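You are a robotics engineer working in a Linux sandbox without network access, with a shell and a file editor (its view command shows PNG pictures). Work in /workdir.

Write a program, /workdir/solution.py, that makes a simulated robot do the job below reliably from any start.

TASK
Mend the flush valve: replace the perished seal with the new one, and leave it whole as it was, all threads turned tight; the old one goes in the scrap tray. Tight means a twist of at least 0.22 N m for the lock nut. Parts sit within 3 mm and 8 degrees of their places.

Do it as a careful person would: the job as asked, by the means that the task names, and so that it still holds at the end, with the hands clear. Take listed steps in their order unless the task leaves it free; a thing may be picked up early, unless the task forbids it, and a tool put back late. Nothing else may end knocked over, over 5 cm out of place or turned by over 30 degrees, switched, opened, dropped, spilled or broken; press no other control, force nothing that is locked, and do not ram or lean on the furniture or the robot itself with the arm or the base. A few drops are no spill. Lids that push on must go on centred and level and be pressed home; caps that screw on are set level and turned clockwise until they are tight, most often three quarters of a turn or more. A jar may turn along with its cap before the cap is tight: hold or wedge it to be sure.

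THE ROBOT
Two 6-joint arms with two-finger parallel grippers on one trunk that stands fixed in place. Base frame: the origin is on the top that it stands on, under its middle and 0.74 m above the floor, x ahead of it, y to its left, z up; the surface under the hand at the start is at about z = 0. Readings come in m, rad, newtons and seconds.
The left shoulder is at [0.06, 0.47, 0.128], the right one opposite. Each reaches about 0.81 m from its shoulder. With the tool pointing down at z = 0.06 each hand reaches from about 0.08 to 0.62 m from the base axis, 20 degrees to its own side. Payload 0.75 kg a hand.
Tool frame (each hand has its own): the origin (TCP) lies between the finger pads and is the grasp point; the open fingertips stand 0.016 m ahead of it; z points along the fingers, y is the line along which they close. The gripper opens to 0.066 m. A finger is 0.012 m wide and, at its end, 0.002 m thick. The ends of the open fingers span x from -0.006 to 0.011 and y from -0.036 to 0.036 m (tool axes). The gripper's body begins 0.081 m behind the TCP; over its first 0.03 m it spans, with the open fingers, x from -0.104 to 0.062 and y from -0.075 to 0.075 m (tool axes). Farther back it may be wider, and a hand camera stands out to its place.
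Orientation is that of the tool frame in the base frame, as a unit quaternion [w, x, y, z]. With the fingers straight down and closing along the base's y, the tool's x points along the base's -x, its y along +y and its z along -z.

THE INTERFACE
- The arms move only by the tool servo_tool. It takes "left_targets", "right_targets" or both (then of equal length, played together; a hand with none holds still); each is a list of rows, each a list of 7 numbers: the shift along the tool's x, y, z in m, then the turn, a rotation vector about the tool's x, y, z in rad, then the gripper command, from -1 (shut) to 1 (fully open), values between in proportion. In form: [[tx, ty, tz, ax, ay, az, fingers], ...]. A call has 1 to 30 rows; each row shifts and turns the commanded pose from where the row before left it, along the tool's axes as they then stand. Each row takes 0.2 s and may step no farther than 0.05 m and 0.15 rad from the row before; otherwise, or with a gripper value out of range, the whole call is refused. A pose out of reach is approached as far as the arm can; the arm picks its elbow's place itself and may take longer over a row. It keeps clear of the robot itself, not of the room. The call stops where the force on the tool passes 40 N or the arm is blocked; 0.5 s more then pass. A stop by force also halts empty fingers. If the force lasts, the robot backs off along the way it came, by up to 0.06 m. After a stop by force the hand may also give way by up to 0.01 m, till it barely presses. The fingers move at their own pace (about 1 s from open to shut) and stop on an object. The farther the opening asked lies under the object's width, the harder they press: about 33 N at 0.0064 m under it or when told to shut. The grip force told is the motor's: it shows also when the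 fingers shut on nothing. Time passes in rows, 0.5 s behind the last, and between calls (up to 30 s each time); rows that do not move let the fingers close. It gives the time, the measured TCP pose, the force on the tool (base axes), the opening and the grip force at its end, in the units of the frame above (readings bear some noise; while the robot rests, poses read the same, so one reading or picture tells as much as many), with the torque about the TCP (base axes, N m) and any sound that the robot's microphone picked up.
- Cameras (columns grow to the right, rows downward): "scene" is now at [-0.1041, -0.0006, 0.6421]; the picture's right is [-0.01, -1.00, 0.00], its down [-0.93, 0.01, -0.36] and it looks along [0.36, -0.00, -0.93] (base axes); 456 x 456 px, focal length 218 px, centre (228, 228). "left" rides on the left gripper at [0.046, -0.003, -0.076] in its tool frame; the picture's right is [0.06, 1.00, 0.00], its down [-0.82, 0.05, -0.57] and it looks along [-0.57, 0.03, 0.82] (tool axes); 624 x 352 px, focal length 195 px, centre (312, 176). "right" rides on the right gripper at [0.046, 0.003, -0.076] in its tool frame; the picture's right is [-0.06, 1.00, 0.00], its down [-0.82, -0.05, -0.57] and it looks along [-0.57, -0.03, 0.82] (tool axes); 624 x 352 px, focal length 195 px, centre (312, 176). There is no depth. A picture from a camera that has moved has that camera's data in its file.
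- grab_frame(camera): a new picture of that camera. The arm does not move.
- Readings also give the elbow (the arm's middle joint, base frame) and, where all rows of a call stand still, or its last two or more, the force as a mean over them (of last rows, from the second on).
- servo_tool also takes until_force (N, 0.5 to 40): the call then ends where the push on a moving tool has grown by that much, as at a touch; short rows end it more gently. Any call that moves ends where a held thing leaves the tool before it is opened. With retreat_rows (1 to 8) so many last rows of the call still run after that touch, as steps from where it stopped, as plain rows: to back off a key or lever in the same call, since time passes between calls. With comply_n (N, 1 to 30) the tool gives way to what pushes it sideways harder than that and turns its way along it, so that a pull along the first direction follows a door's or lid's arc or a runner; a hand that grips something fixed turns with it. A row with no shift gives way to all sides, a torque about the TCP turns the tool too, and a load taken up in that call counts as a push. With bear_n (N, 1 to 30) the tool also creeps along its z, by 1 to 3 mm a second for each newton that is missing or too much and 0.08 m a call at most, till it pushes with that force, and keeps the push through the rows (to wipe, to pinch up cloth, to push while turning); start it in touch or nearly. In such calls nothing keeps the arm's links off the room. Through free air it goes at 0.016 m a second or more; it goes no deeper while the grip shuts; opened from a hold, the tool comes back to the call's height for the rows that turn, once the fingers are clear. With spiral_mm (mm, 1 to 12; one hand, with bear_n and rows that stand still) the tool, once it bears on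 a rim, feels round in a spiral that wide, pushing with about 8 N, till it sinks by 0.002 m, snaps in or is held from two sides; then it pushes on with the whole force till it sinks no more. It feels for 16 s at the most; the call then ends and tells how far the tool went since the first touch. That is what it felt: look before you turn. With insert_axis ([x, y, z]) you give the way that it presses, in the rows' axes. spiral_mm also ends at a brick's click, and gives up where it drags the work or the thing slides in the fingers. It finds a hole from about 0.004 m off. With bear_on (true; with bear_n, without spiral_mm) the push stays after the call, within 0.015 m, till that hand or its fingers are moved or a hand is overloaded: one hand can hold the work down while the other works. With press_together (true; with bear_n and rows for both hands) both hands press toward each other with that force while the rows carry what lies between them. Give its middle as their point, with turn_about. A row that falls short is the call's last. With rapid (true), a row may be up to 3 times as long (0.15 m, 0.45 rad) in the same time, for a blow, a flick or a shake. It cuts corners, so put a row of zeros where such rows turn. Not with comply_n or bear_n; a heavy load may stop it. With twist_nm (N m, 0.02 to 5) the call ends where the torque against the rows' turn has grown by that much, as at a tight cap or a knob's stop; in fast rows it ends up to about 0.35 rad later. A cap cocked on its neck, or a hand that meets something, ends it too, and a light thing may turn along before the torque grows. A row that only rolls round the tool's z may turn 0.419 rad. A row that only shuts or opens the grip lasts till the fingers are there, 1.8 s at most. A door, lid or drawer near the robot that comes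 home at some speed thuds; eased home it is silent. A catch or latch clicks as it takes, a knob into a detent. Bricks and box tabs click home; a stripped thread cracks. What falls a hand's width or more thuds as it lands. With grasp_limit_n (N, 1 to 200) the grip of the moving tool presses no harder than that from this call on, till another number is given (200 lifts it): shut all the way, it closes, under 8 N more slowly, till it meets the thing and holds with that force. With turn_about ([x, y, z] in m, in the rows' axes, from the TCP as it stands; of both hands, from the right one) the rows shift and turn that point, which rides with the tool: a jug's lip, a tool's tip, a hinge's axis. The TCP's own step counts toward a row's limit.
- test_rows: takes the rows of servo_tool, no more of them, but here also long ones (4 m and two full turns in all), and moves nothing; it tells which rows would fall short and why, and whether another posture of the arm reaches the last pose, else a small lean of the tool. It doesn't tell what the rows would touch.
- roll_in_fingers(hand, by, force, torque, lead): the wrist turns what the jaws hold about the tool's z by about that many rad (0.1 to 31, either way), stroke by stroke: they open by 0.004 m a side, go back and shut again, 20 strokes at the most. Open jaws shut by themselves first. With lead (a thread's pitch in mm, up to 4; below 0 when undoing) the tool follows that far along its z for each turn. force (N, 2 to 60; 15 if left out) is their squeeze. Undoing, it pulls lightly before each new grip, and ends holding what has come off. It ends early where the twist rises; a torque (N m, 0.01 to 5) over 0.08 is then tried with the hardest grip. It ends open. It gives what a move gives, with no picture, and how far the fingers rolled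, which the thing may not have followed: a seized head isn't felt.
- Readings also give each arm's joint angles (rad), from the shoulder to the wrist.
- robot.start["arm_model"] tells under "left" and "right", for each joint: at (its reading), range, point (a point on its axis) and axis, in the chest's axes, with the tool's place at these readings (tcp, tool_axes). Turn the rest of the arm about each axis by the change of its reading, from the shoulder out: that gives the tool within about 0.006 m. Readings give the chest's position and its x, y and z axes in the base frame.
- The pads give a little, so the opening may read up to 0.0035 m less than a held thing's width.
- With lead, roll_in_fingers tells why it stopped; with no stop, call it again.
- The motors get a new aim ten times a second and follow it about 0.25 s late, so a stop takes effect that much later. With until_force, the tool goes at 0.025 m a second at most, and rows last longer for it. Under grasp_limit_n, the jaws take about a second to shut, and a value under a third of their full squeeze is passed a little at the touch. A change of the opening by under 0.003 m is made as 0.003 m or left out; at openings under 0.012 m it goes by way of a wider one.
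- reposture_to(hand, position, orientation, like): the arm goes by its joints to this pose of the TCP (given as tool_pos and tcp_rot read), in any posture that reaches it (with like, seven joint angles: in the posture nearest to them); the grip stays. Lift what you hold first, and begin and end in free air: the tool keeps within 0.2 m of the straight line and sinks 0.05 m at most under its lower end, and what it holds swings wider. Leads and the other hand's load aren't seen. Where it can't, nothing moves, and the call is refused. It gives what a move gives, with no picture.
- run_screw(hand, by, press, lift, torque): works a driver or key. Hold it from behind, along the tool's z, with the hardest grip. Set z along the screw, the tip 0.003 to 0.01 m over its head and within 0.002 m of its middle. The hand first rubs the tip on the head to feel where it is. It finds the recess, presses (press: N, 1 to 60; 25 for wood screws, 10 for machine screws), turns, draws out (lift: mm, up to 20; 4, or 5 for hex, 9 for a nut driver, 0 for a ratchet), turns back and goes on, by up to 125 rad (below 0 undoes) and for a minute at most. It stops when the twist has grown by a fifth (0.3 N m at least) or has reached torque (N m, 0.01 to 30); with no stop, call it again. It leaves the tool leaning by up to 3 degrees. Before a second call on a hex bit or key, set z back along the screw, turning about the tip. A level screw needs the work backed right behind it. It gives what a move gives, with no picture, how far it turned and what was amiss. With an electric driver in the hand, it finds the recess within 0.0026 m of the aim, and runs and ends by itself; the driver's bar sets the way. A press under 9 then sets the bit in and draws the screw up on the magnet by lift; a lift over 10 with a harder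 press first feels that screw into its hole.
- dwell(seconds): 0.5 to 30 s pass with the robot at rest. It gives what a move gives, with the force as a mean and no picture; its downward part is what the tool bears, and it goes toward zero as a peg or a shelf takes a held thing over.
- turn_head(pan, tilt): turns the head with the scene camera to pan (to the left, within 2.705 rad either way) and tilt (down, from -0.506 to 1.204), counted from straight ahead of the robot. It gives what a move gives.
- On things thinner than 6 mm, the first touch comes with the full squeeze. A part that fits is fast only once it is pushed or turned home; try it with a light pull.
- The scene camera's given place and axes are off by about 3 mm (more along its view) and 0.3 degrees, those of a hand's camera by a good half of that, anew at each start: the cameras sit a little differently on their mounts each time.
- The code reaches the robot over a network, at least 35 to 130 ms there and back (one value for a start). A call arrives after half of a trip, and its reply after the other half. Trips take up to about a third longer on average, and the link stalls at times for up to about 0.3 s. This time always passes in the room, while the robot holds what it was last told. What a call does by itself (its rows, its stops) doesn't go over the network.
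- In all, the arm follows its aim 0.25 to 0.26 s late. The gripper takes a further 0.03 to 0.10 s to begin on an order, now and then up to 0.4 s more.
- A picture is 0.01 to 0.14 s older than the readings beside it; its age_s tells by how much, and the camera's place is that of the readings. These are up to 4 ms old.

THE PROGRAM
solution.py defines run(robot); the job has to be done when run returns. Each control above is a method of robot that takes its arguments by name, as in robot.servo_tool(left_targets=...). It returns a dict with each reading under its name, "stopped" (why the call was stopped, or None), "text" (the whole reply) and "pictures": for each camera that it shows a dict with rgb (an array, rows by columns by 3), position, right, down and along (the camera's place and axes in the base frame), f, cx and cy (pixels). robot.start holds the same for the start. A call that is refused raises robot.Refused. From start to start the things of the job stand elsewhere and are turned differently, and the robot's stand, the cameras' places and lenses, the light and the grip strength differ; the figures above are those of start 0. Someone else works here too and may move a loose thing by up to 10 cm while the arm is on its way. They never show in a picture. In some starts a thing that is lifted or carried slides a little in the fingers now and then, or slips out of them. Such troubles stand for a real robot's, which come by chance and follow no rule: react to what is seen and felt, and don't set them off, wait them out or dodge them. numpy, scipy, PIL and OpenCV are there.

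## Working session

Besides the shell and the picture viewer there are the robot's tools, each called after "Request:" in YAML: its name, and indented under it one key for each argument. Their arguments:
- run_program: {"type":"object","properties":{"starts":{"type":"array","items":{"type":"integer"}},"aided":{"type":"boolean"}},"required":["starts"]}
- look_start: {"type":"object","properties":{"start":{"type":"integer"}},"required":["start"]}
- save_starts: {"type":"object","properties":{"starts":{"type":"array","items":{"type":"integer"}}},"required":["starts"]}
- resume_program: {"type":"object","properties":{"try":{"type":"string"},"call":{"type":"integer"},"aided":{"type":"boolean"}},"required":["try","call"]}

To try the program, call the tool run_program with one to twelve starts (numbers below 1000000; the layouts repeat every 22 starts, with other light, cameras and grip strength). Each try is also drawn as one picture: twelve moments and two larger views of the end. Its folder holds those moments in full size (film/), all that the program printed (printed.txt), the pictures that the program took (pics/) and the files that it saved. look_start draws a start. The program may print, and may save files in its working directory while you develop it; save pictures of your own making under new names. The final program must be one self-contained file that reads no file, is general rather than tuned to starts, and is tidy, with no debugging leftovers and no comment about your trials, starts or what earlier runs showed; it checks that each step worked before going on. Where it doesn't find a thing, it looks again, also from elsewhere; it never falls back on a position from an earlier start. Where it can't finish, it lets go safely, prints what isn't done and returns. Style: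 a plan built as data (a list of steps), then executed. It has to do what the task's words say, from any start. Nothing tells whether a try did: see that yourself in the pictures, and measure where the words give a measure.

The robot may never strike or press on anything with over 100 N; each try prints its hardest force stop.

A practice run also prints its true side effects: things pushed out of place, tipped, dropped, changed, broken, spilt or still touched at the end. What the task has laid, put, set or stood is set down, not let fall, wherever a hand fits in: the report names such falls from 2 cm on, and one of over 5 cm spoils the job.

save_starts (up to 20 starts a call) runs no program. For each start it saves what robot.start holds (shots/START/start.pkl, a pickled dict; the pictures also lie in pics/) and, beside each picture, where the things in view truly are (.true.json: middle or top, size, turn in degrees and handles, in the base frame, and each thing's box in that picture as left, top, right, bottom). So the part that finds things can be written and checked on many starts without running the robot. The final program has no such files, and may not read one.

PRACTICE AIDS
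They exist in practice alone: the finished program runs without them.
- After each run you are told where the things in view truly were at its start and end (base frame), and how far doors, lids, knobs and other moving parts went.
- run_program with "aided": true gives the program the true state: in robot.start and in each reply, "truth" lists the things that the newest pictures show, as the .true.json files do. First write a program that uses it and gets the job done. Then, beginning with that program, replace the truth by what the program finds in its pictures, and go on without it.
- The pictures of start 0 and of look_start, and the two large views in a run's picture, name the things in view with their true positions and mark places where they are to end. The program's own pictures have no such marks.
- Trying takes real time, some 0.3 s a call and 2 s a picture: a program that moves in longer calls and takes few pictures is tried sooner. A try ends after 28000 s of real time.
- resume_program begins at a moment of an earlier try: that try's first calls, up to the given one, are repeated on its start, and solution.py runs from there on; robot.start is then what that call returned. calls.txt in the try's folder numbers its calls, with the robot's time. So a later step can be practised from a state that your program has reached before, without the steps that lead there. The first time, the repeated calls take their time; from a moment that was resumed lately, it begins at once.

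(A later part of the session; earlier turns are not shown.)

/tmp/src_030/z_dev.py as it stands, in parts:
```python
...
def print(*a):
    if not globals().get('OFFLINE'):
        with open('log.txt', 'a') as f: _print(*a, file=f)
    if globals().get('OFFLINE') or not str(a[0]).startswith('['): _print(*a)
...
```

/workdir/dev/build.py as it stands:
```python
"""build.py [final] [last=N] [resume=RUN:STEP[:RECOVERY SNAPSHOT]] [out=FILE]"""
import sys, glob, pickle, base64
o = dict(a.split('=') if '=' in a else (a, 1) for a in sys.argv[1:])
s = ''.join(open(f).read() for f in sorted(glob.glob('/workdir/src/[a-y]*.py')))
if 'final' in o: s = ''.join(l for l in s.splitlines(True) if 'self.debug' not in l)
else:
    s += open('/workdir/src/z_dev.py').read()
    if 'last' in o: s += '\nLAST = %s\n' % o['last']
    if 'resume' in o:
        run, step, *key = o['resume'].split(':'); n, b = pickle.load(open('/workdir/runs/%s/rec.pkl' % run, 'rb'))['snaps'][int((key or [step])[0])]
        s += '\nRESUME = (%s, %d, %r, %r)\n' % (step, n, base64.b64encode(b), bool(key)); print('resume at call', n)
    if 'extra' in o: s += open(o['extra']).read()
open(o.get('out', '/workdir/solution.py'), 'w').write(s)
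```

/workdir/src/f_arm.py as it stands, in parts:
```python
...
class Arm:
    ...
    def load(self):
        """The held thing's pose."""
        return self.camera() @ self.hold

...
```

View /tmp/show.png

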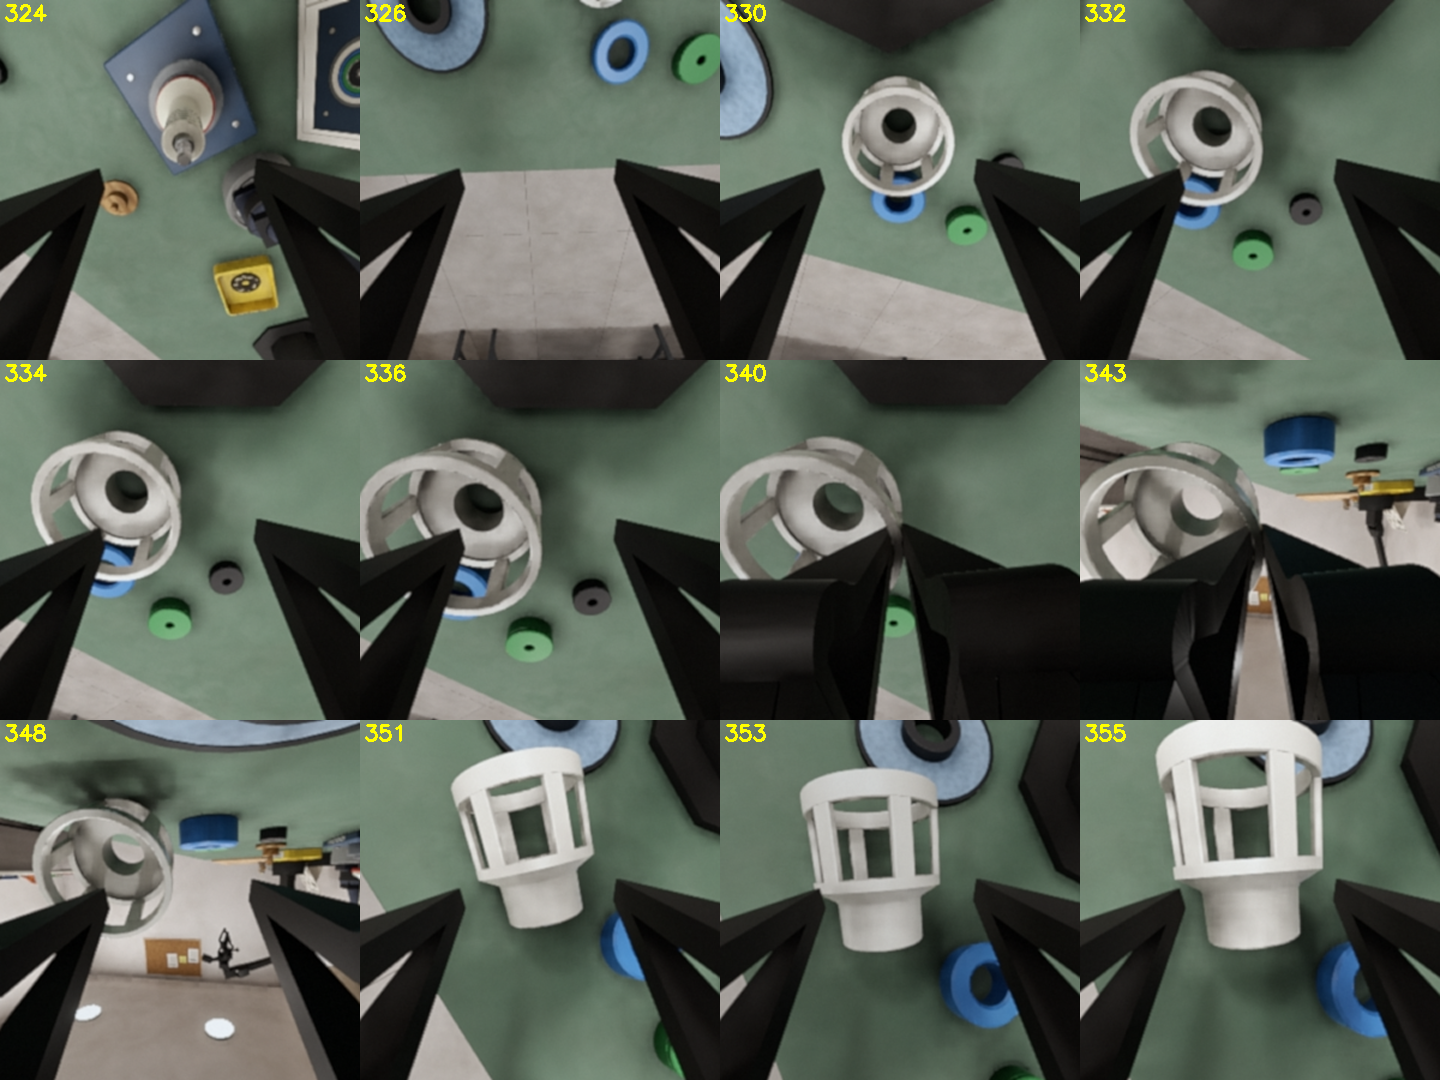

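Request:
run_program:
  starts: [618,619,620,621,622,623,624,625,626,627,650,658]
  aided: false

```text
start 618: the program ran to its end; ended at 617 s after 445 calls; force stops 0; side effects: none; picture: runs/033_start618/film.png
truly, at the start (base frame, m): new seal middle [0.144, 0.075, 0.026], turned 104.0 degrees; valve cage middle [0.035, -0.15, 0.074], turned 90.0 degrees; half-flush float middle [0.035, -0.15, 0.126], turned 90.0 degrees; valve head middle [0.035, -0.15, 0.163], turned 90.0 degrees; lock nut middle [0.035, -0.15, 0.18], turned 90.0 degrees; scrap tray top [0.082, 0.203, 0.003], turned 99.0 degrees; filter mat middle [0.23, -0.57, 0.008], turned 93.0 degrees
truly, at the end (base frame, m): new seal middle [0.036, -0.149, 0.058], turned 133.0 degrees; valve cage middle [0.035, -0.149, 0.074], turned 90.0 degrees; half-flush float middle [0.036, -0.15, 0.126], turned 91.0 degrees; valve head middle [0.035, -0.15, 0.163], turned 93.0 degrees; lock nut middle [0.035, -0.15, 0.18], turned -62.0 degrees; perished seal middle [0.079, 0.207, 0.005], turned -47.0 degrees; scrap tray top [0.081, 0.206, 0.003], turned 99.0 degrees; filter mat middle [0.23, -0.57, 0.008], turned 93.0 degrees; scrap tray middle [0.081, 0.206, 0.014], turned 99.0 degrees
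The valve has its new seal and its nut is tight; the old seal is in the scrap tray.

start 619: the program ran to its end; ended at 644 s after 472 calls; force stops 0; side effects: none; picture: runs/033_start619/film.png
truly, at the start (base frame, m): new seal middle [0.179, 0.066, 0.026], turned 53.0 degrees; valve cage middle [0.085, -0.15, 0.074], turned 90.0 degrees; half-flush float middle [0.085, -0.15, 0.126], turned 90.0 degrees; valve head middle [0.085, -0.15, 0.163], turned 90.0 degrees; lock nut middle [0.085, -0.15, 0.18], turned 90.0 degrees; scrap tray top [0.103, 0.221, 0.003], turned 81.0 degrees; filter mat middle [0.28, -0.57, 0.008], turned 93.0 degrees; flush valve stand middle [0.085, -0.15, 0.094], turned 90.0 degrees
truly, at the end (base frame, m): new seal middle [0.085, -0.149, 0.058], turned 61.0 degrees; valve cage middle [0.086, -0.15, 0.074], turned 24.0 degrees; half-flush float middle [0.086, -0.15, 0.126], turned 91.0 degrees; valve head middle [0.085, -0.151, 0.163], turned 90.0 degrees; lock nut middle [0.085, -0.15, 0.18], turned -39.0 degrees; perished seal middle [0.102, 0.222, 0.005], turned 126.0 degrees; scrap tray top [0.103, 0.223, 0.003], turned 82.0 degrees; filter mat middle [0.28, -0.57, 0.008], turned 93.0 degrees; scrap tray middle [0.103, 0.223, 0.014], turned 82.0 degrees
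While trying to put on the cage: the cage slipped out of the fingers.
The valve has its new seal and its nut is tight; the old seal is in the scrap tray.

start 620: the program ran to its end; ended at 632 s after 444 calls; force stops 0; side effects: none; picture: runs/033_start620/film.png
truly, at the start (base frame, m): new seal middle [0.172, -0.077, 0.026], turned 75.0 degrees; valve cage middle [0.035, -0.15, 0.074], turned 90.0 degrees; half-flush float middle [0.035, -0.15, 0.126], turned 90.0 degrees; valve head middle [0.035, -0.15, 0.163], turned 90.0 degrees; lock nut middle [0.035, -0.15, 0.18], turned 90.0 degrees; scrap tray top [0.179, 0.132, 0.003], turned 72.0 degrees; seal peg middle [0.172, -0.077, 0.018], turned 75.0 degrees; filter mat middle [0.23, -0.57, 0.008], turned 93.0 degrees; flush valve stand middle [0.035, -0.15, 0.094], turned 90.0 degrees
truly, at the end (base frame, m): valve cage middle [0.035, -0.149, 0.074], turned 92.0 degrees; half-flush float middle [0.037, -0.15, 0.126], turned 90.0 degrees; valve head middle [0.036, -0.15, 0.163], turned 90.0 degrees; lock nut middle [0.035, -0.15, 0.18], turned -113.0 degrees; perished seal middle [0.179, 0.135, 0.005], turned 108.0 degrees; scrap tray top [0.18, 0.136, 0.003], turned 72.0 degrees; filter mat middle [0.23, -0.57, 0.008], turned 93.0 degrees; scrap tray middle [0.18, 0.136, 0.014], turned 72.0 degrees
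The valve has its new seal and its nut is tight; the old seal is in the scrap tray.

start 621: the program ran to its end; ended at 641 s after 466 calls; force stops 0; side effects: none; picture: runs/033_start621/film.png
truly, at the start (base frame, m): new seal middle [0.119, 0.038, 0.026], turned 121.0 degrees; valve cage middle [0.035, -0.15, 0.074], turned 90.0 degrees; half-flush float middle [0.035, -0.15, 0.126], turned 90.0 degrees; valve head middle [0.035, -0.15, 0.163], turned 90.0 degrees; lock nut middle [0.035, -0.15, 0.18], turned 90.0 degrees; scrap tray top [0.096, 0.227, 0.003], turned 81.0 degrees; filter mat middle [0.23, -0.57, 0.008], turned 93.0 degrees; flush valve stand middle [0.035, -0.15, 0.094], turned 90.0 degrees
truly, at the end (base frame, m): new seal middle [0.034, -0.15, 0.058], turned 133.0 degrees; valve cage middle [0.034, -0.15, 0.074], turned 89.0 degrees; half-flush float middle [0.036, -0.149, 0.126], turned 88.0 degrees; valve head middle [0.036, -0.151, 0.163], turned 90.0 degrees; lock nut middle [0.035, -0.15, 0.18], turned -83.0 degrees; perished seal middle [0.097, 0.232, 0.005], turned 118.0 degrees; scrap tray top [0.097, 0.232, 0.003], turned 82.0 degrees; filter mat middle [0.23, -0.57, 0.008], turned 93.0 degrees; scrap tray middle [0.097, 0.232, 0.014], turned 82.0 degrees
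The valve has its new seal and its nut is tight; the old seal is in the scrap tray.

start 622: the program ran to its end; ended at 634 s after 449 calls; force stops 0; side effects: none; picture: runs/033_start622/film.png
truly, at the start (base frame, m): new seal middle [0.154, 0.037, 0.026], turned 91.0 degrees; valve cage middle [0.035, -0.15, 0.074], turned 90.0 degrees; half-flush float middle [0.035, -0.15, 0.126], turned 90.0 degrees; valve head middle [0.035, -0.15, 0.163], turned 90.0 degrees; lock nut middle [0.035, -0.15, 0.18], turned 90.0 degrees; scrap tray top [0.073, 0.169, 0.003], turned 91.0 degrees; filter mat middle [0.23, -0.57, 0.008], turned 93.0 degrees
truly, at the end (base frame, m): new seal middle [0.034, -0.151, 0.058], turned 106.0 degrees; valve cage middle [0.035, -0.151, 0.074], turned 89.0 degrees; half-flush float middle [0.036, -0.151, 0.126], turned 87.0 degrees; valve head middle [0.035, -0.151, 0.163], turned 88.0 degrees; lock nut middle [0.035, -0.15, 0.18], turned -66.0 degrees; perished seal middle [0.072, 0.171, 0.005], turned 121.0 degrees; scrap tray top [0.073, 0.169, 0.003], turned 91.0 degrees; filter mat middle [0.23, -0.57, 0.008], turned 93.0 degrees
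While trying to put on the tube: the tube has shifted in the fingers.
The valve has its new seal and its nut is tight; the old seal is in the scrap tray.

start 623: the program ran to its end; ended at 592 s after 425 calls; force stops 0; side effects: none; picture: runs/033_start623/film.png
truly, at the start (base frame, m): new seal middle [0.156, -0.064, 0.026], turned 80.0 degrees; valve cage middle [0.035, -0.15, 0.074], turned 90.0 degrees; half-flush float middle [0.035, -0.15, 0.126], turned 90.0 degrees; valve head middle [0.035, -0.15, 0.163], turned 90.0 degrees; lock nut middle [0.035, -0.15, 0.18], turned 90.0 degrees; scrap tray top [0.166, 0.156, 0.003], turned 82.0 degrees; filter mat middle [0.23, -0.57, 0.008], turned 93.0 degrees
truly, at the end (base frame, m): valve cage middle [0.036, -0.15, 0.074], turned 90.0 degrees; half-flush float middle [0.036, -0.15, 0.126], turned 89.0 degrees; valve head middle [0.035, -0.151, 0.163], turned 89.0 degrees; lock nut middle [0.035, -0.15, 0.18], turned -74.0 degrees; perished seal middle [0.165, 0.161, 0.005], turned 118.0 degrees; scrap tray top [0.166, 0.16, 0.003], turned 82.0 degrees; filter mat middle [0.23, -0.57, 0.008], turned 93.0 degrees; scrap tray middle [0.166, 0.16, 0.014], turned 82.0 degrees
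The valve has its new seal and its nut is tight; the old seal is in the scrap tray.

start 624: the program ran to its end; ended at 615 s after 452 calls; force stops 0; side effects: none; picture: runs/033_start624/film.png
truly, at the start (base frame, m): new seal middle [0.165, -0.026, 0.026], turned 111.0 degrees; valve cage middle [0.035, -0.15, 0.074], turned 90.0 degrees; half-flush float middle [0.035, -0.15, 0.126], turned 90.0 degrees; valve head middle [0.035, -0.15, 0.163], turned 90.0 degrees; lock nut middle [0.035, -0.15, 0.18], turned 90.0 degrees; scrap tray top [0.074, 0.212, 0.003], turned 82.0 degrees; filter mat middle [0.23, -0.57, 0.008], turned 93.0 degrees
truly, at the end (base frame, m): valve cage middle [0.035, -0.149, 0.074], turned 87.0 degrees; half-flush float middle [0.036, -0.149, 0.126], turned 89.0 degrees; valve head middle [0.035, -0.149, 0.163], turned 88.0 degrees; lock nut middle [0.035, -0.15, 0.18], turned -66.0 degrees; perished seal middle [0.074, 0.216, 0.005], turned 117.0 degrees; scrap tray top [0.074, 0.215, 0.003], turned 82.0 degrees; filter mat middle [0.23, -0.57, 0.008], turned 93.0 degrees; scrap tray middle [0.074, 0.215, 0.014], turned 82.0 degrees
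The valve has its new seal and its nut is tight; the old seal is in the scrap tray.

start 625: the program ran to its end; ended at 609 s after 450 calls; force stops 0; side effects: none; picture: runs/033_start625/film.png
truly, at the start (base frame, m): new seal middle [0.173, -0.045, 0.026], turned 68.0 degrees; valve cage middle [0.035, -0.15, 0.074], turned 90.0 degrees; half-flush float middle [0.035, -0.15, 0.126], turned 90.0 degrees; valve head middle [0.035, -0.15, 0.163], turned 90.0 degrees; lock nut middle [0.035, -0.15, 0.18], turned 90.0 degrees; scrap tray top [0.172, 0.156, 0.003], turned 94.0 degrees; filter mat middle [0.23, -0.57, 0.008], turned 93.0 degrees
truly, at the end (base frame, m): valve cage middle [0.036, -0.15, 0.074], turned 94.0 degrees; half-flush float middle [0.035, -0.151, 0.126], turned 96.0 degrees; valve head middle [0.036, -0.15, 0.163], turned 91.0 degrees; lock nut middle [0.035, -0.15, 0.18], turned -75.0 degrees; perished seal middle [0.17, 0.16, 0.005], turned 124.0 degrees; scrap tray top [0.171, 0.16, 0.003], turned 94.0 degrees; filter mat middle [0.23, -0.57, 0.008], turned 93.0 degrees; scrap tray middle [0.171, 0.16, 0.014], turned 94.0 degrees
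The valve has its new seal and its nut is tight; the old seal is in the scrap tray.

start 626: the program ran to its end; ended at 624 s after 469 calls; force stops 0; side effects: none; picture: runs/033_start626/film.png
truly, at the start (base frame, m): new seal middle [0.259, 0.019, 0.026], turned 76.0 degrees; valve cage middle [0.135, -0.15, 0.074], turned 90.0 degrees; half-flush float middle [0.135, -0.15, 0.126], turned 90.0 degrees; valve head middle [0.135, -0.15, 0.163], turned 90.0 degrees; lock nut middle [0.135, -0.15, 0.18], turned 90.0 degrees; scrap tray top [0.049, 0.148, 0.003], turned 87.0 degrees; filter mat middle [0.33, -0.57, 0.008], turned 93.0 degrees; flush valve stand middle [0.135, -0.15, 0.094], turned 90.0 degrees
truly, at the end (base frame, m): new seal middle [0.136, -0.15, 0.058], turned 86.0 degrees; valve cage middle [0.136, -0.15, 0.074], turned 92.0 degrees; half-flush float middle [0.135, -0.149, 0.126], turned 91.0 degrees; valve head middle [0.135, -0.15, 0.163], turned 92.0 degrees; lock nut middle [0.135, -0.15, 0.18], turned -44.0 degrees; perished seal middle [0.051, 0.154, 0.005], turned 119.0 degrees; scrap tray top [0.05, 0.153, 0.003], turned 87.0 degrees; filter mat middle [0.33, -0.57, 0.008], turned 93.0 degrees; flush valve stand middle [0.135, -0.15, 0.094], turned 90.0 degrees; spare peg middle [0.02, 0.27, 0.018], turned 90.0 degrees
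The valve has its new seal and its nut is tight; the old seal is in the scrap tray.

start 627: the program ran to its end; ended at 634 s after 448 calls; force stops 0; side effects: none; picture: runs/033_start627/film.png
truly, at the start (base frame, m): new seal middle [0.107, 0.032, 0.026], turned 116.0 degrees; valve cage middle [0.035, -0.15, 0.074], turned 90.0 degrees; half-flush float middle [0.035, -0.15, 0.126], turned 90.0 degrees; valve head middle [0.035, -0.15, 0.163], turned 90.0 degrees; lock nut middle [0.035, -0.15, 0.18], turned 90.0 degrees; scrap tray top [0.122, 0.198, 0.003], turned 100.0 degrees; filter mat middle [0.23, -0.57, 0.008], turned 93.0 degrees
truly, at the end (base frame, m): new seal middle [0.036, -0.15, 0.058], turned 125.0 degrees; valve cage middle [0.035, -0.149, 0.074], turned 91.0 degrees; half-flush float middle [0.034, -0.15, 0.126], turned 94.0 degrees; valve head middle [0.036, -0.15, 0.163], turned 92.0 degrees; lock nut middle [0.035, -0.15, 0.18], turned -92.0 degrees; perished seal middle [0.121, 0.203, 0.005], turned -37.0 degrees; scrap tray top [0.121, 0.202, 0.003], turned 100.0 degrees; filter mat middle [0.23, -0.57, 0.008], turned 93.0 degrees; scrap tray middle [0.121, 0.202, 0.014], turned 100.0 degrees
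The valve has its new seal and its nut is tight; the old seal is in the scrap tray.

start 650: the program ran to its end; ended at 711 s after 531 calls; force stops 1, the hardest at 40 N; side effects: none; picture: runs/033_start650/film.png
truly, at the start (base frame, m): new seal middle [0.205, 0.111, 0.026], turned 126.0 degrees; valve cage middle [0.135, -0.1, 0.074], turned 90.0 degrees; half-flush float middle [0.135, -0.1, 0.126], turned 90.0 degrees; valve head middle [0.135, -0.1, 0.163], turned 90.0 degrees; lock nut middle [0.135, -0.1, 0.18], turned 90.0 degrees; scrap tray top [0.188, 0.266, 0.003], turned 100.0 degrees; seal peg middle [0.205, 0.111, 0.018], turned 126.0 degrees; flush valve stand middle [0.135, -0.1, 0.094], turned 90.0 degrees; scrap tray middle [0.188, 0.266, 0.014], turned 100.0 degrees; spare peg middle [0.02, 0.32, 0.018], turned 90.0 degrees
truly, at the end (base frame, m): new seal middle [0.135, -0.099, 0.058], turned 146.0 degrees; valve cage middle [0.135, -0.1, 0.074], turned -27.0 degrees; half-flush float middle [0.135, -0.1, 0.126], turned 91.0 degrees; valve head middle [0.134, -0.1, 0.163], turned 90.0 degrees; lock nut middle [0.135, -0.1, 0.18], turned -46.0 degrees; perished seal middle [0.188, 0.269, 0.005], turned 90.0 degrees; scrap tray top [0.187, 0.269, 0.003], turned 100.0 degrees; filter mat middle [0.33, -0.52, 0.008], turned 93.0 degrees; scrap tray middle [0.187, 0.269, 0.014], turned 100.0 degrees; spare peg middle [0.02, 0.32, 0.018], turned 90.0 degrees; seal peg middle [0.203, 0.11, 0.018], turned 126.0 degrees
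While trying to put the old seal in the scrap tray: the old seal slipped out of the fingers.
While trying to put on the tube: the right hand cannot get there.
The valve has its new seal and its nut is tight; the old seal is in the scrap tray.

start 658: the program ran to its end; ended at 647 s after 499 calls; force stops 0; side effects: none; picture: runs/033_start658/film.png
truly, at the start (base frame, m): new seal middle [0.11, 0.129, 0.026], turned 122.0 degrees; valve cage middle [0.135, -0.1, 0.074], turned 90.0 degrees; half-flush float middle [0.135, -0.1, 0.126], turned 90.0 degrees; valve head middle [0.135, -0.1, 0.163], turned 90.0 degrees; lock nut middle [0.135, -0.1, 0.18], turned 90.0 degrees; scrap tray top [0.207, 0.271, 0.003], turned 92.0 degrees; flush valve stand middle [0.135, -0.1, 0.094], turned 90.0 degrees; seal peg middle [0.11, 0.129, 0.018], turned 122.0 degrees; scrap tray middle [0.207, 0.271, 0.014], turned 92.0 degrees; spare peg middle [0.02, 0.32, 0.018], turned 90.0 degrees
truly, at the end (base frame, m): valve cage middle [0.135, -0.1, 0.074], turned -29.0 degrees; half-flush float middle [0.136, -0.1, 0.126], turned 93.0 degrees; valve head middle [0.136, -0.099, 0.163], turned 91.0 degrees; lock nut middle [0.135, -0.1, 0.18], turned -50.0 degrees; perished seal middle [0.207, 0.272, 0.005], turned 140.0 degrees; scrap tray top [0.207, 0.272, 0.003], turned 93.0 degrees; filter mat middle [0.33, -0.52, 0.008], turned 93.0 degrees; scrap tray middle [0.207, 0.272, 0.014], turned 93.0 degrees; spare peg middle [0.02, 0.32, 0.018], turned 90.0 degrees
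The valve has its new seal and its nut is tight; the old seal is in the scrap tray.
```

View /workdir/runs/033_start650/film.png

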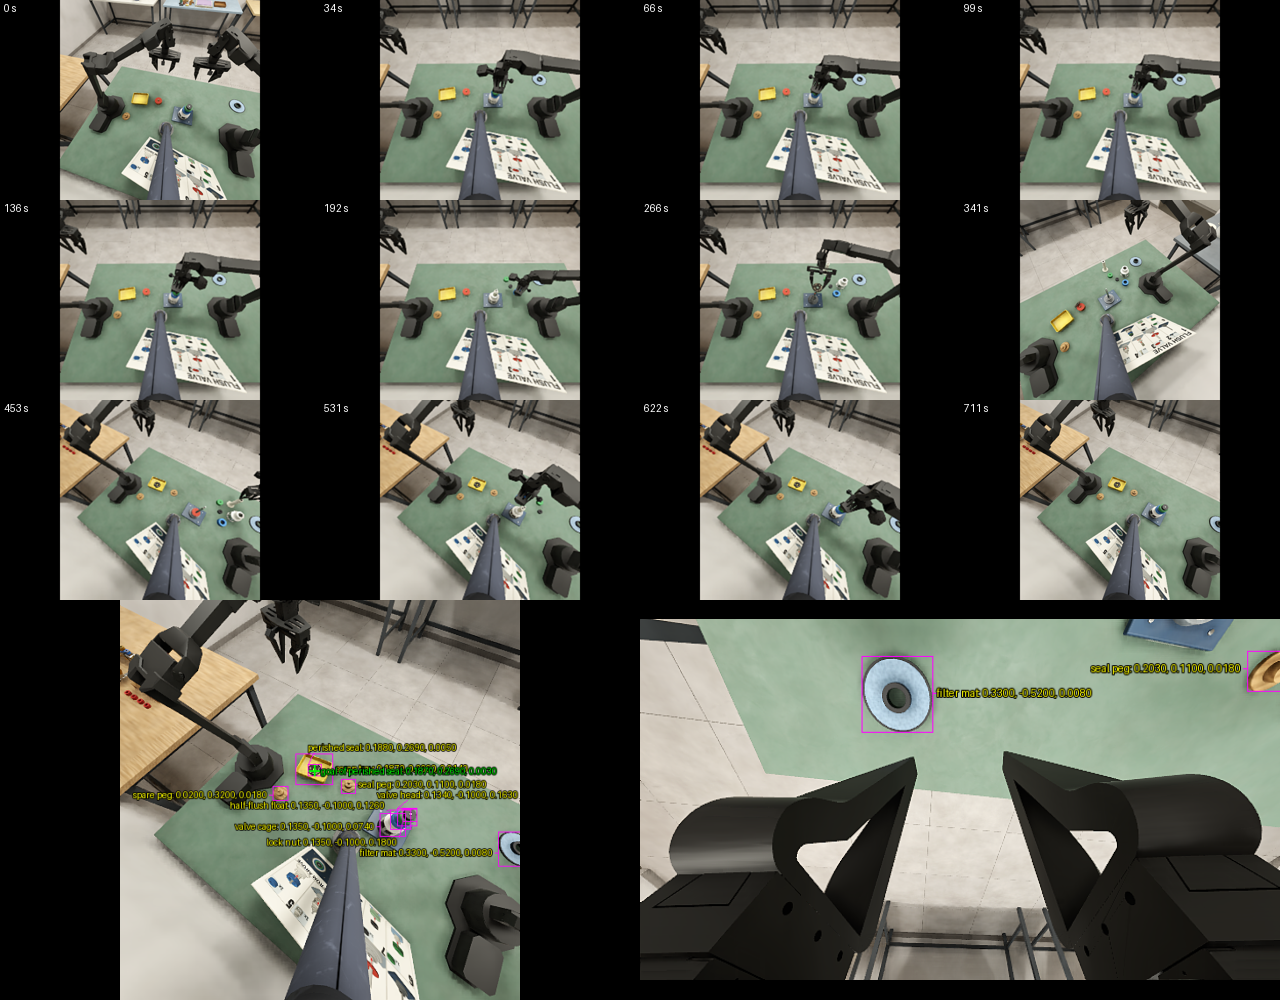

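```bash
cd /workdir && d=runs/033_start650; cat $d/printed.txt; grep -v "servo_tool$\|grab_frame$" $d/calls.txt | head; python3 - <<'E'
import glob,json,numpy as np
d='/workdir/runs/033_start650'
fs=sorted(glob.glob(d+'/pics/*.json'),key=lambda p:int(p.split('/')[-1].split('_')[0]))
fs=[f for f in fs if 'true' not in f]
calls=[l.split() for l in open(d+'/calls.txt') if 'grab_frame' in l]
print(len(fs),len(calls), json.load(open(fs[10])).keys())
off=len(fs)-len(calls)
for i,f in enumerate(fs[off:]):
    j=json.load(open(f)); c=calls[i]
    if 175<int(c[0])<400: print(c[0],c[1],f.split('/')[-1],np.round(np.array(j['position'])*1e3))
E
```

```text
While trying to put the old seal in the scrap tray: the old seal slipped out of the fingers.
While trying to put on the tube: the right hand cannot get there.
The valve has its new seal and its nut is tight; the old seal is in the scrap tray.
3 9.0 s turn_head
5 25.1 s turn_head
7 27.6 s turn_head
204 267.4 s turn_head
234 323.6 s turn_head
243 340.7 s turn_head
245 343.4 s turn_head
153 150 dict_keys(['position', 'right', 'down', 'along', 'f', 'cx', 'cy', 'age_s'])
180 243.6 211_right.json [ 376. -249.  198.]
182 247.8 213_right.json [ 157. -102.  319.]
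184 248.8 215_right.json [ 155. -102.  302.]
186 250.3 217_right.json [ 155. -100.  229.]
188 251.7 220_right.json [ 157. -100.  170.]
190 252.8 222_right.json [ 157. -100.  150.]
195 257.3 227_right.json [ 157. -101.  168.]
197 260.0 229_right.json [ 157. -100.  207.]
199 262.1 231_right.json [ 157. -100.  247.]
201 264.8 233_right.json [ 157. -101.  286.]
203 266.3 236_right.json [158. -99. 304.]
205 267.5 238_scene.json [-104.   -0.  642.]
207 271.5 240_right.json [312.  -6. 114.]
212 276.4 245_right.json [320.   0. 135.]
215 288.5 249_left.json [275.  35. 135.]
217 289.5 251_left.json [279.  39. 117.]
222 294.2 256_left.json [271.  42. 117.]
229 309.0 264_right.json [ 117. -137.  312.]
232 318.5 268_left.json [205. 197. 314.]
235 323.7 271_scene.json [-104.   -0.  642.]
237 330.6 273_right.json [ 108. -602.  146.]
239 332.1 275_right.json [ 110. -609.  212.]
241 333.9 277_right.json [ 112. -610.  314.]
244 340.7 280_scene.json [-114.  -32.  642.]
246 343.4 282_scene.json [-114.   32.  642.]
248 346.2 284_right.json [ 280. -344.  348.]
250 349.0 286_right.json [ 130. -279.  348.]
252 351.9 288_right.json [ 239. -144.  347.]
254 356.3 290_right.json [  10. -272.  347.]
257 366.0 294_left.json [284. 219. 344.]
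259 370.1 296_left.json [204. 167. 148.]
261 372.0 298_left.json [203. 169. 208.]
263 377.5 300_left.json [273. 132. 162.]
265 378.7 302_left.json [273. 133. 143.]
267 380.0 304_left.json [272. 135. 116.]
271 383.0 308_left.json [272. 136. 144.]
273 386.5 311_left.json [145. 255. 160.]
275 387.6 313_left.json [149. 260. 117.]
280 392.6 318_left.json [152. 259. 132.]
283 404.0 321_right.json [224. 107. 164.]
285 404.9 323_right.json [223. 104. 137.]
287 406.0 325_right.json [224. 102. 125.]
292 410.2 331_right.json [224. 104. 146.]
294 413.9 333_right.json [ 226. -120.  308.]
297 416.4 336_right.json [ 154. -102.  292.]
302 420.4 341_right.json [ 154. -100.  270.]
310 431.3 350_right.json [ 156. -101.  172.]
312 435.1 352_right.json [ 374. -252.  210.]
314 436.0 354_right.json [ 374. -251.  191.]
316 437.3 356_right.json [ 373. -250.  164.]
320 440.9 360_right.json [ 373. -251.  192.]
321 441.9 361_right.json [ 373. -251.  192.]
323 443.4 363_right.json [ 373. -251.  221.]
325 445.8 365_right.json [ 325. -324.  210.]
330 450.8 370_right.json [ 325. -324.  225.]
333 453.0 374_right.json [ 323. -326.  210.]
335 454.1 376_right.json [ 323. -326.  190.]
337 455.4 378_right.json [ 322. -326.  165.]
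340 458.8 381_right.json [ 322. -325.  192.]
342 464.1 383_right.json [131. -92. 377.]
345 466.5 386_right.json [ 98. -62. 357.]
350 470.2 391_right.json [ 98. -65. 337.]
358 482.5 400_right.json [ 97. -66. 244.]
360 487.4 402_right.json [ 227. -365.  206.]
362 488.4 404_right.json [ 231. -365.  182.]
364 489.7 406_right.json [ 231. -365.  157.]
369 494.4 411_right.json [ 229. -366.  190.]
371 499.9 413_right.json [ 146. -101.  370.]
374 504.0 417_right.json [100. -64. 282.]
382 513.5 425_right.json [ 98. -65. 217.]
384 518.8 427_right.json [ 155. -327.  144.]
386 519.9 429_right.json [ 160. -328.  122.]
388 521.1 431_right.json [ 159. -326.   98.]
394 526.6 437_right.json [ 159. -328.  127.]
396 530.9 440_right.json [131. -94. 304.]
399 535.1 443_right.json [ 122. -143.  266.]
```

```bash
cd /workdir && sed -n 218,232p runs/033_start650/calls.txt; sed -n 265,272p runs/033_start650/calls.txt; sed -n 314,326p runs/033_start650/calls.txt; sed -n 340,384p runs/033_start650/calls.txt | tr '\n' ';'; python3 - <<'E'
import cv2,numpy as np
d='/workdir/runs/033_start650/pics/'
names=['256_left','268_left','271_scene','294_left','296_left','302_left','304_left','308_left','356_right','360_right','361_right','363_right','381_right','383_right','386_right','391_right']
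t=[]
for n in names:
    im=cv2.imread(d+n+'.png')
    im=im[120:300,100:340] if 'scene' in n else im[0:300,112:512]
    im=cv2.resize(im,(380,285),interpolation=cv2.INTER_CUBIC); cv2.putText(im,n,(4,20),0,.6,(0,255,255),2); t.append(im)
cv2.imwrite('/tmp/show.png',np.vstack([np.hstack(t[i:i+4]) for i in (0,4,8,12)]))
E
```

```text
218 290.8 s servo_tool
219 291.5 s servo_tool
220 293.0 s servo_tool
221 294.1 s servo_tool
222 294.2 s grab_frame
223 297.4 s servo_tool
224 298.2 s servo_tool
225 299.3 s servo_tool
226 300.3 s servo_tool
227 304.5 s servo_tool
228 309.0 s servo_tool
229 309.0 s grab_frame
230 314.8 s servo_tool
231 318.4 s servo_tool
232 318.5 s grab_frame
265 378.7 s grab_frame
266 379.9 s servo_tool
267 380.0 s grab_frame
268 380.8 s servo_tool
269 381.8 s servo_tool
270 383.0 s servo_tool
271 383.0 s grab_frame
272 386.4 s servo_tool
314 436.0 s grab_frame
315 437.3 s servo_tool
316 437.3 s grab_frame
317 438.1 s servo_tool
318 439.5 s servo_tool
319 440.9 s servo_tool
320 440.9 s grab_frame
321 441.9 s grab_frame
322 443.4 s servo_tool
323 443.4 s grab_frame
324 445.8 s servo_tool
325 445.8 s grab_frame
326 446.8 s servo_tool
340 458.8 s grab_frame;341 464.1 s servo_tool;342 464.1 s grab_frame;343 465.4 s servo_tool;344 466.4 s servo_tool;345 466.5 s grab_frame;346 467.3 s servo_tool;347 468.1 s servo_tool;348 469.4 s servo_tool;349 470.2 s servo_tool;350 470.2 s grab_frame;351 471.1 s servo_tool;352 472.4 s servo_tool;353 474.6 s servo_tool;354 477.1 s servo_tool;355 479.3 s servo_tool;356 481.5 s servo_tool;357 482.5 s servo_tool;358 482.5 s grab_frame;359 487.3 s servo_tool;360 487.4 s grab_frame;361 488.4 s servo_tool;362 488.4 s grab_frame;363 489.6 s servo_tool;364 489.7 s grab_frame;365 490.5 s servo_tool;366 491.3 s servo_tool;367 493.0 s servo_tool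;368 494.3 s servo_tool;369 494.4 s grab_frame;370 499.8 s servo_tool;371 499.9 s grab_frame;372 501.4 s servo_tool;373 503.9 s servo_tool;374 504.0 s grab_frame;375 504.8 s servo_tool;376 505.6 s servo_tool;377 506.9 s servo_tool;378 509.2 s servo_tool;379 511.4 s servo_tool;380 512.3 s servo_tool;381 513.5 s servo_tool;382 513.5 s grab_frame;383 518.7 s servo_tool;384 518.8 s grab_frame;
```

View /tmp/show.png

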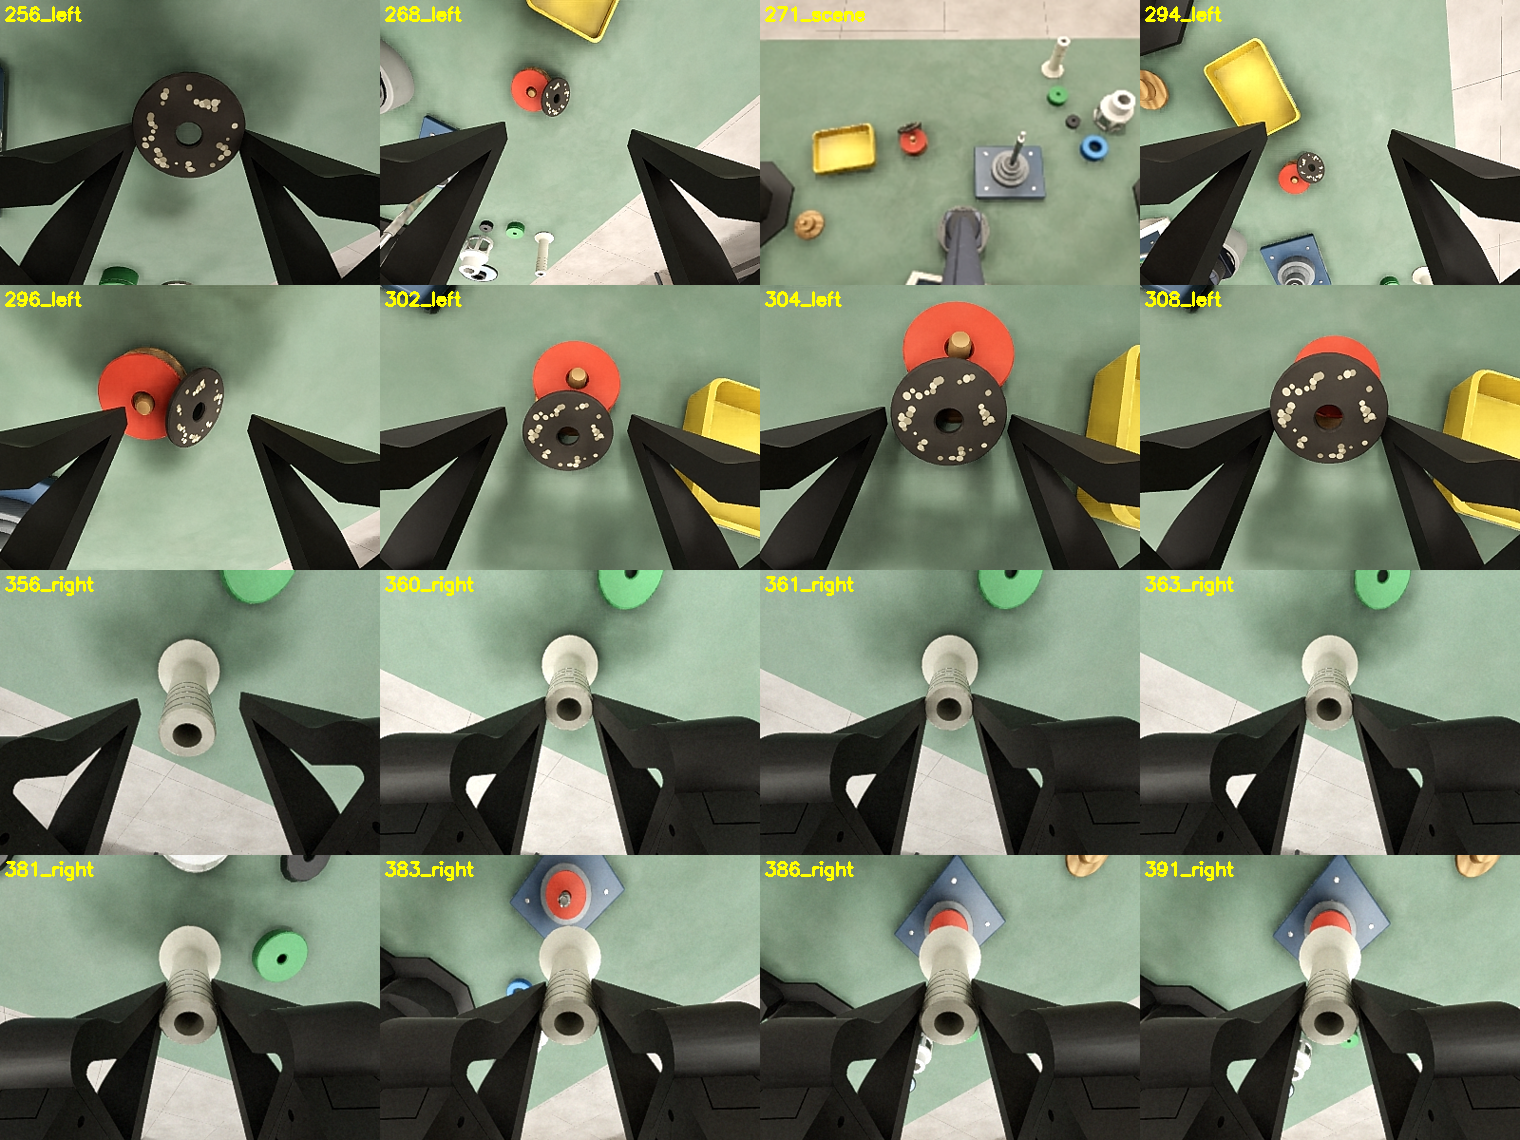

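```bash
cd /workdir && cp solution.py /tmp/final_032.py && cp -r src /tmp/src_032 && md5sum solution.py runs/033_start650/solution.py && python3 dev/build.py
```

```text
25b7bcd0c8439638f317d0e646cfca48  solution.py
25b7bcd0c8439638f317d0e646cfca48  runs/033_start650/solution.py
```

Request:
run_program:
  starts: [650,658]
  aided: true

```text
start 650: the program ran to its end; ended at 595 s after 452 calls; force stops 0; side effects: none; picture: runs/034_start650/film.png
truly, at the start (base frame, m): new seal middle [0.205, 0.111, 0.026], turned 126.0 degrees; valve cage middle [0.135, -0.1, 0.074], turned 90.0 degrees; half-flush float middle [0.135, -0.1, 0.126], turned 90.0 degrees; valve head middle [0.135, -0.1, 0.163], turned 90.0 degrees; lock nut middle [0.135, -0.1, 0.18], turned 90.0 degrees; scrap tray top [0.188, 0.266, 0.003], turned 100.0 degrees; seal peg middle [0.205, 0.111, 0.018], turned 126.0 degrees; flush valve stand middle [0.135, -0.1, 0.094], turned 90.0 degrees; scrap tray middle [0.188, 0.266, 0.014], turned 100.0 degrees; spare peg middle [0.02, 0.32, 0.018], turned 90.0 degrees
truly, at the end (base frame, m): new seal middle [0.135, -0.099, 0.058], turned 144.0 degrees; valve cage middle [0.135, -0.099, 0.074], turned -31.0 degrees; half-flush float middle [0.134, -0.101, 0.126], turned 91.0 degrees; valve head middle [0.135, -0.1, 0.163], turned 91.0 degrees; lock nut middle [0.135, -0.1, 0.18], turned -62.0 degrees; perished seal middle [0.188, 0.266, 0.005], turned 146.0 degrees; scrap tray top [0.188, 0.265, 0.003], turned 100.0 degrees; filter mat middle [0.33, -0.52, 0.008], turned 93.0 degrees; scrap tray middle [0.188, 0.265, 0.014], turned 100.0 degrees; spare peg middle [0.02, 0.32, 0.018], turned 90.0 degrees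; seal peg middle [0.205, 0.111, 0.018], turned 126.0 degrees
The valve has its new seal and its nut is tight; the old seal is in the scrap tray.

start 658: the program ran to its end; ended at 604 s after 463 calls; force stops 0; side effects: none; picture: runs/034_start658/film.png
truly, at the start (base frame, m): new seal middle [0.11, 0.129, 0.026], turned 122.0 degrees; valve cage middle [0.135, -0.1, 0.074], turned 90.0 degrees; half-flush float middle [0.135, -0.1, 0.126], turned 90.0 degrees; valve head middle [0.135, -0.1, 0.163], turned 90.0 degrees; lock nut middle [0.135, -0.1, 0.18], turned 90.0 degrees; scrap tray top [0.207, 0.271, 0.003], turned 92.0 degrees; flush valve stand middle [0.135, -0.1, 0.094], turned 90.0 degrees; seal peg middle [0.11, 0.129, 0.018], turned 122.0 degrees; scrap tray middle [0.207, 0.271, 0.014], turned 92.0 degrees; spare peg middle [0.02, 0.32, 0.018], turned 90.0 degrees
truly, at the end (base frame, m): valve cage middle [0.135, -0.099, 0.074], turned -30.0 degrees; half-flush float middle [0.134, -0.099, 0.126], turned 90.0 degrees; valve head middle [0.134, -0.099, 0.163], turned 90.0 degrees; lock nut middle [0.134, -0.099, 0.18], turned -52.0 degrees; perished seal middle [0.207, 0.272, 0.005], turned 142.0 degrees; scrap tray top [0.207, 0.272, 0.003], turned 92.0 degrees; filter mat middle [0.33, -0.52, 0.008], turned 93.0 degrees; scrap tray middle [0.207, 0.272, 0.014], turned 92.0 degrees; spare peg middle [0.02, 0.32, 0.018], turned 90.0 degrees
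The valve has its new seal and its nut is tight; the old seal is in the scrap tray.
```

```bash
cd /workdir && python3 dev/build.py final && md5sum solution.py /tmp/final_032.py runs/033_start650/solution.py && cat > dev/timeline.py <<'E'
import glob,json,sys,numpy as np
d='/workdir/runs/'+sys.argv[1]; lo,hi=map(int,sys.argv[2:4])
fs=sorted((f for f in glob.glob(d+'/pics/*.json') if 'true' not in f),key=lambda p:int(p.split('/')[-1].split('_')[0]))
C=[l.split() for l in open(d+'/calls.txt') if l[0].isdigit()]
g=[c for c in C if c[3]=='grab_frame']; pic=dict(zip((c[0] for c in g),fs[len(fs)-len(g):]))
line,t=[],0
for c in C:
    dt=float(c[1])-t; t=float(c[1])
    if not lo<=int(c[0])<=hi: continue
    if c[3]=='grab_frame':
        print(' '.join(line).ljust(50),'|',c[0],c[1],pic[c[0]].split('/')[-1][:-5],np.round(np.array(json.load(open(pic[c[0]]))['position'])*1e3)); line=[]
    else: line.append('%.1f'%dt)
print(' '.join(line))
E
python3 dev/timeline.py 033_start650 1 182; echo; python3 dev/timeline.py 033_start650 396 531
```

```text
25b7bcd0c8439638f317d0e646cfca48  solution.py
25b7bcd0c8439638f317d0e646cfca48  /tmp/final_032.py
25b7bcd0c8439638f317d0e646cfca48  runs/033_start650/solution.py
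3.9 3.8 1.3                                        | 4 9.0 005_scene [-104.   -0.  642.]
16.1                                               | 6 25.2 008_scene [-104.   -0.  642.]
2.4                                                | 8 27.7 010_scene [-104.   -0.  642.]
4.7                                                | 10 32.4 012_right [ 125. -143.  314.]
1.1                                                | 12 33.6 015_right [ 121. -141.  294.]
1.3                                                | 14 35.0 017_right [ 120. -142.  269.]
0.9 0.7 2.2                                        | 18 38.8 022_right [133. -50. 272.]
0.9 0.8 0.8 1.3 0.8 0.8                            | 25 44.2 030_right [119. -54. 272.]
0.9 0.8 1.1 0.8                                    | 30 47.8 035_right [120. -54. 272.]
1.0 1.1 0.9 0.7 0.8                                | 36 52.4 042_right [ 98. -70. 272.]
0.8 0.8 1.0 1.1                                    | 41 56.2 048_right [134. -54. 273.]
3.1 1.0 3.6 0.7 1.0 3.5                            | 48 69.2 057_right [134. -50. 274.]
0.9 0.7 0.8 1.0 3.6 0.7 1.0 3.6                    | 57 81.5 069_right [132. -51. 275.]
0.9 0.8 1.0 3.5 0.8 1.0 3.5                        | 65 93.1 079_right [132. -50. 276.]
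0.9 1.1 3.6 0.7 1.0 3.6                            | 72 104.0 088_right [132. -51. 278.]
1.3 3.6 0.8 0.7 0.8 0.9 3.6                        | 80 115.7 098_right [132. -51. 279.]
1.3 3.6 0.8 0.7 0.8 0.9 3.6                        | 88 127.5 107_right [132. -50. 280.]
0.9 0.8 0.7 1.2 3.6 0.7 0.8 1.0                    | 97 137.2 118_right [156. -56. 304.]
7.8 3.6                                            | 100 148.7 122_right [ 225. -287.  121.]
1.2 0.9 1.9 1.1                                    | 105 153.9 128_right [ 223. -290.  130.]
3.7                                                | 107 157.7 130_right [ 121. -141.  306.]
1.2                                                | 109 158.9 132_right [ 123. -142.  273.]
1.3                                                | 111 160.3 134_right [ 121. -144.  249.]
0.8 1.7 1.0                                        | 115 163.8 139_right [ 121. -145.  269.]
1.5                                                | 117 165.3 141_right [ 121. -145.  306.]
4.9                                                | 119 170.2 143_right [ 292. -256.  119.]
1.3 1.1 1.3 1.2                                    | 124 175.2 149_right [ 291. -258.  130.]
4.0                                                | 126 179.2 151_right [ 121. -141.  307.]
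1.5                                                | 128 180.8 154_right [ 124. -143.  236.]
1.3                                                | 130 182.1 156_right [ 121. -143.  211.]
1.8 1.0                                            | 133 185.0 159_right [ 121. -144.  229.]
2.2                                                | 135 187.3 161_right [ 122. -144.  306.]
4.5                                                | 137 191.8 164_right [ 159. -324.  121.]
1.3 0.9 1.0 1.2                                    | 142 196.2 169_right [ 156. -329.  131.]
3.8                                                | 144 200.1 171_right [ 120. -144.  304.]
1.7                                                | 146 201.8 173_right [ 122. -140.  219.]
1.3                                                | 148 203.2 176_right [ 122. -142.  194.]
1.7 1.0                                            | 151 206.0 179_right [ 122. -144.  212.]
3.8                                                | 153 209.9 181_right [ 123. -145.  370.]
5.0                                                | 155 214.9 184_right [ 233. -365.  182.]
1.0 1.0 1.4 1.1                                    | 160 219.5 189_right [ 229. -368.  194.]
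3.8                                                | 162 223.4 191_right [ 124. -141.  306.]
1.4                                                | 164 224.8 193_right [ 123. -143.  250.]
1.3                                                | 166 226.2 195_right [ 122. -144.  228.]
0.9 0.7 1.2 1.0                                    | 171 230.0 201_right [ 122. -142.  246.]
3.4                                                | 173 233.5 203_right [ 122. -142.  375.]
5.3                                                | 175 238.8 206_right [ 375. -251.  188.]
1.1 1.1 1.4 1.2                                    | 180 243.6 211_right [ 376. -249.  198.]
4.2                                                | 182 247.8 213_right [ 157. -102.  319.]


                                                   | 396 530.9 440_right [131. -94. 304.]
2.6 1.6                                            | 399 535.1 443_right [ 122. -143.  266.]
0.9 1.3 2.2 1.0 1.8 0.9                            | 406 543.3 450_right [ 122. -143.  233.]
4.0                                                | 408 547.4 452_right [ 290. -259.  142.]
1.0                                                | 410 548.4 454_right [ 291. -254.  122.]
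1.3                                                | 412 549.7 456_right [ 293. -255.   95.]
0.8 1.2 1.4                                        | 416 553.1 460_right [ 293. -257.  125.]
4.4                                                | 418 557.6 462_right [130. -95. 306.]
1.4 1.4                                            | 421 560.5 466_right [ 120. -144.  274.]
0.7 1.4 1.4 1.8 1.0                                | 427 566.8 472_right [ 120. -144.  268.]
3.6                                                | 429 570.5 474_right [ 222. -289.  143.]
1.0                                                | 431 571.5 476_right [ 225. -288.  121.]
1.3                                                | 433 572.8 478_right [ 227. -287.   96.]
0.8 0.8 1.2 1.4                                    | 438 577.0 483_right [ 227. -288.  125.]
6.4                                                | 440 583.4 485_right [137. -92. 306.]
1.3 0.9                                            | 443 585.7 488_right [131. -50. 294.]
0.8 1.4 1.4 0.9                                    | 448 590.3 494_right [130. -52. 298.]
6.9 3.0                                            | 451 600.2 497_right [ 124. -142.  323.]
1.2                                                | 453 601.4 499_right [ 121. -144.  301.]
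1.3                                                | 455 602.7 501_right [ 122. -144.  277.]
0.9 2.2                                            | 458 605.8 504_right [155. -58. 279.]
3.1 0.8 0.8 1.3 0.8 3.9 0.8 1.0 3.5                | 468 621.9 515_right [155. -58. 279.]
0.9 1.2 0.7 3.6 0.7 1.2 3.6                        | 476 633.8 523_right [156. -58. 278.]
1.1 0.8 4.0 0.7 1.0 3.5                            | 483 645.0 530_right [154. -57. 277.]
0.9 1.1 0.9 3.7 0.7 1.0 3.7                        | 491 657.1 539_right [156. -57. 274.]
0.8 0.8 0.8 0.9 0.8 4.3 0.8 0.9 3.6                | 501 670.8 549_right [155. -58. 274.]
1.4 0.7 4.8 0.7 1.0 3.6                            | 508 683.0 556_right [155. -58. 273.]
1.3 0.8 2.2 4.7 0.8 1.0 0.7                        | 516 694.6 565_right [ 108. -140.  268.]
0.9 0.7 0.8 1.1 0.8 0.8 0.7 0.8 0.7 0.8 0.8 0.9 1.9 | 530 706.3 579_right [ 122. -142.  310.]
4.6
```

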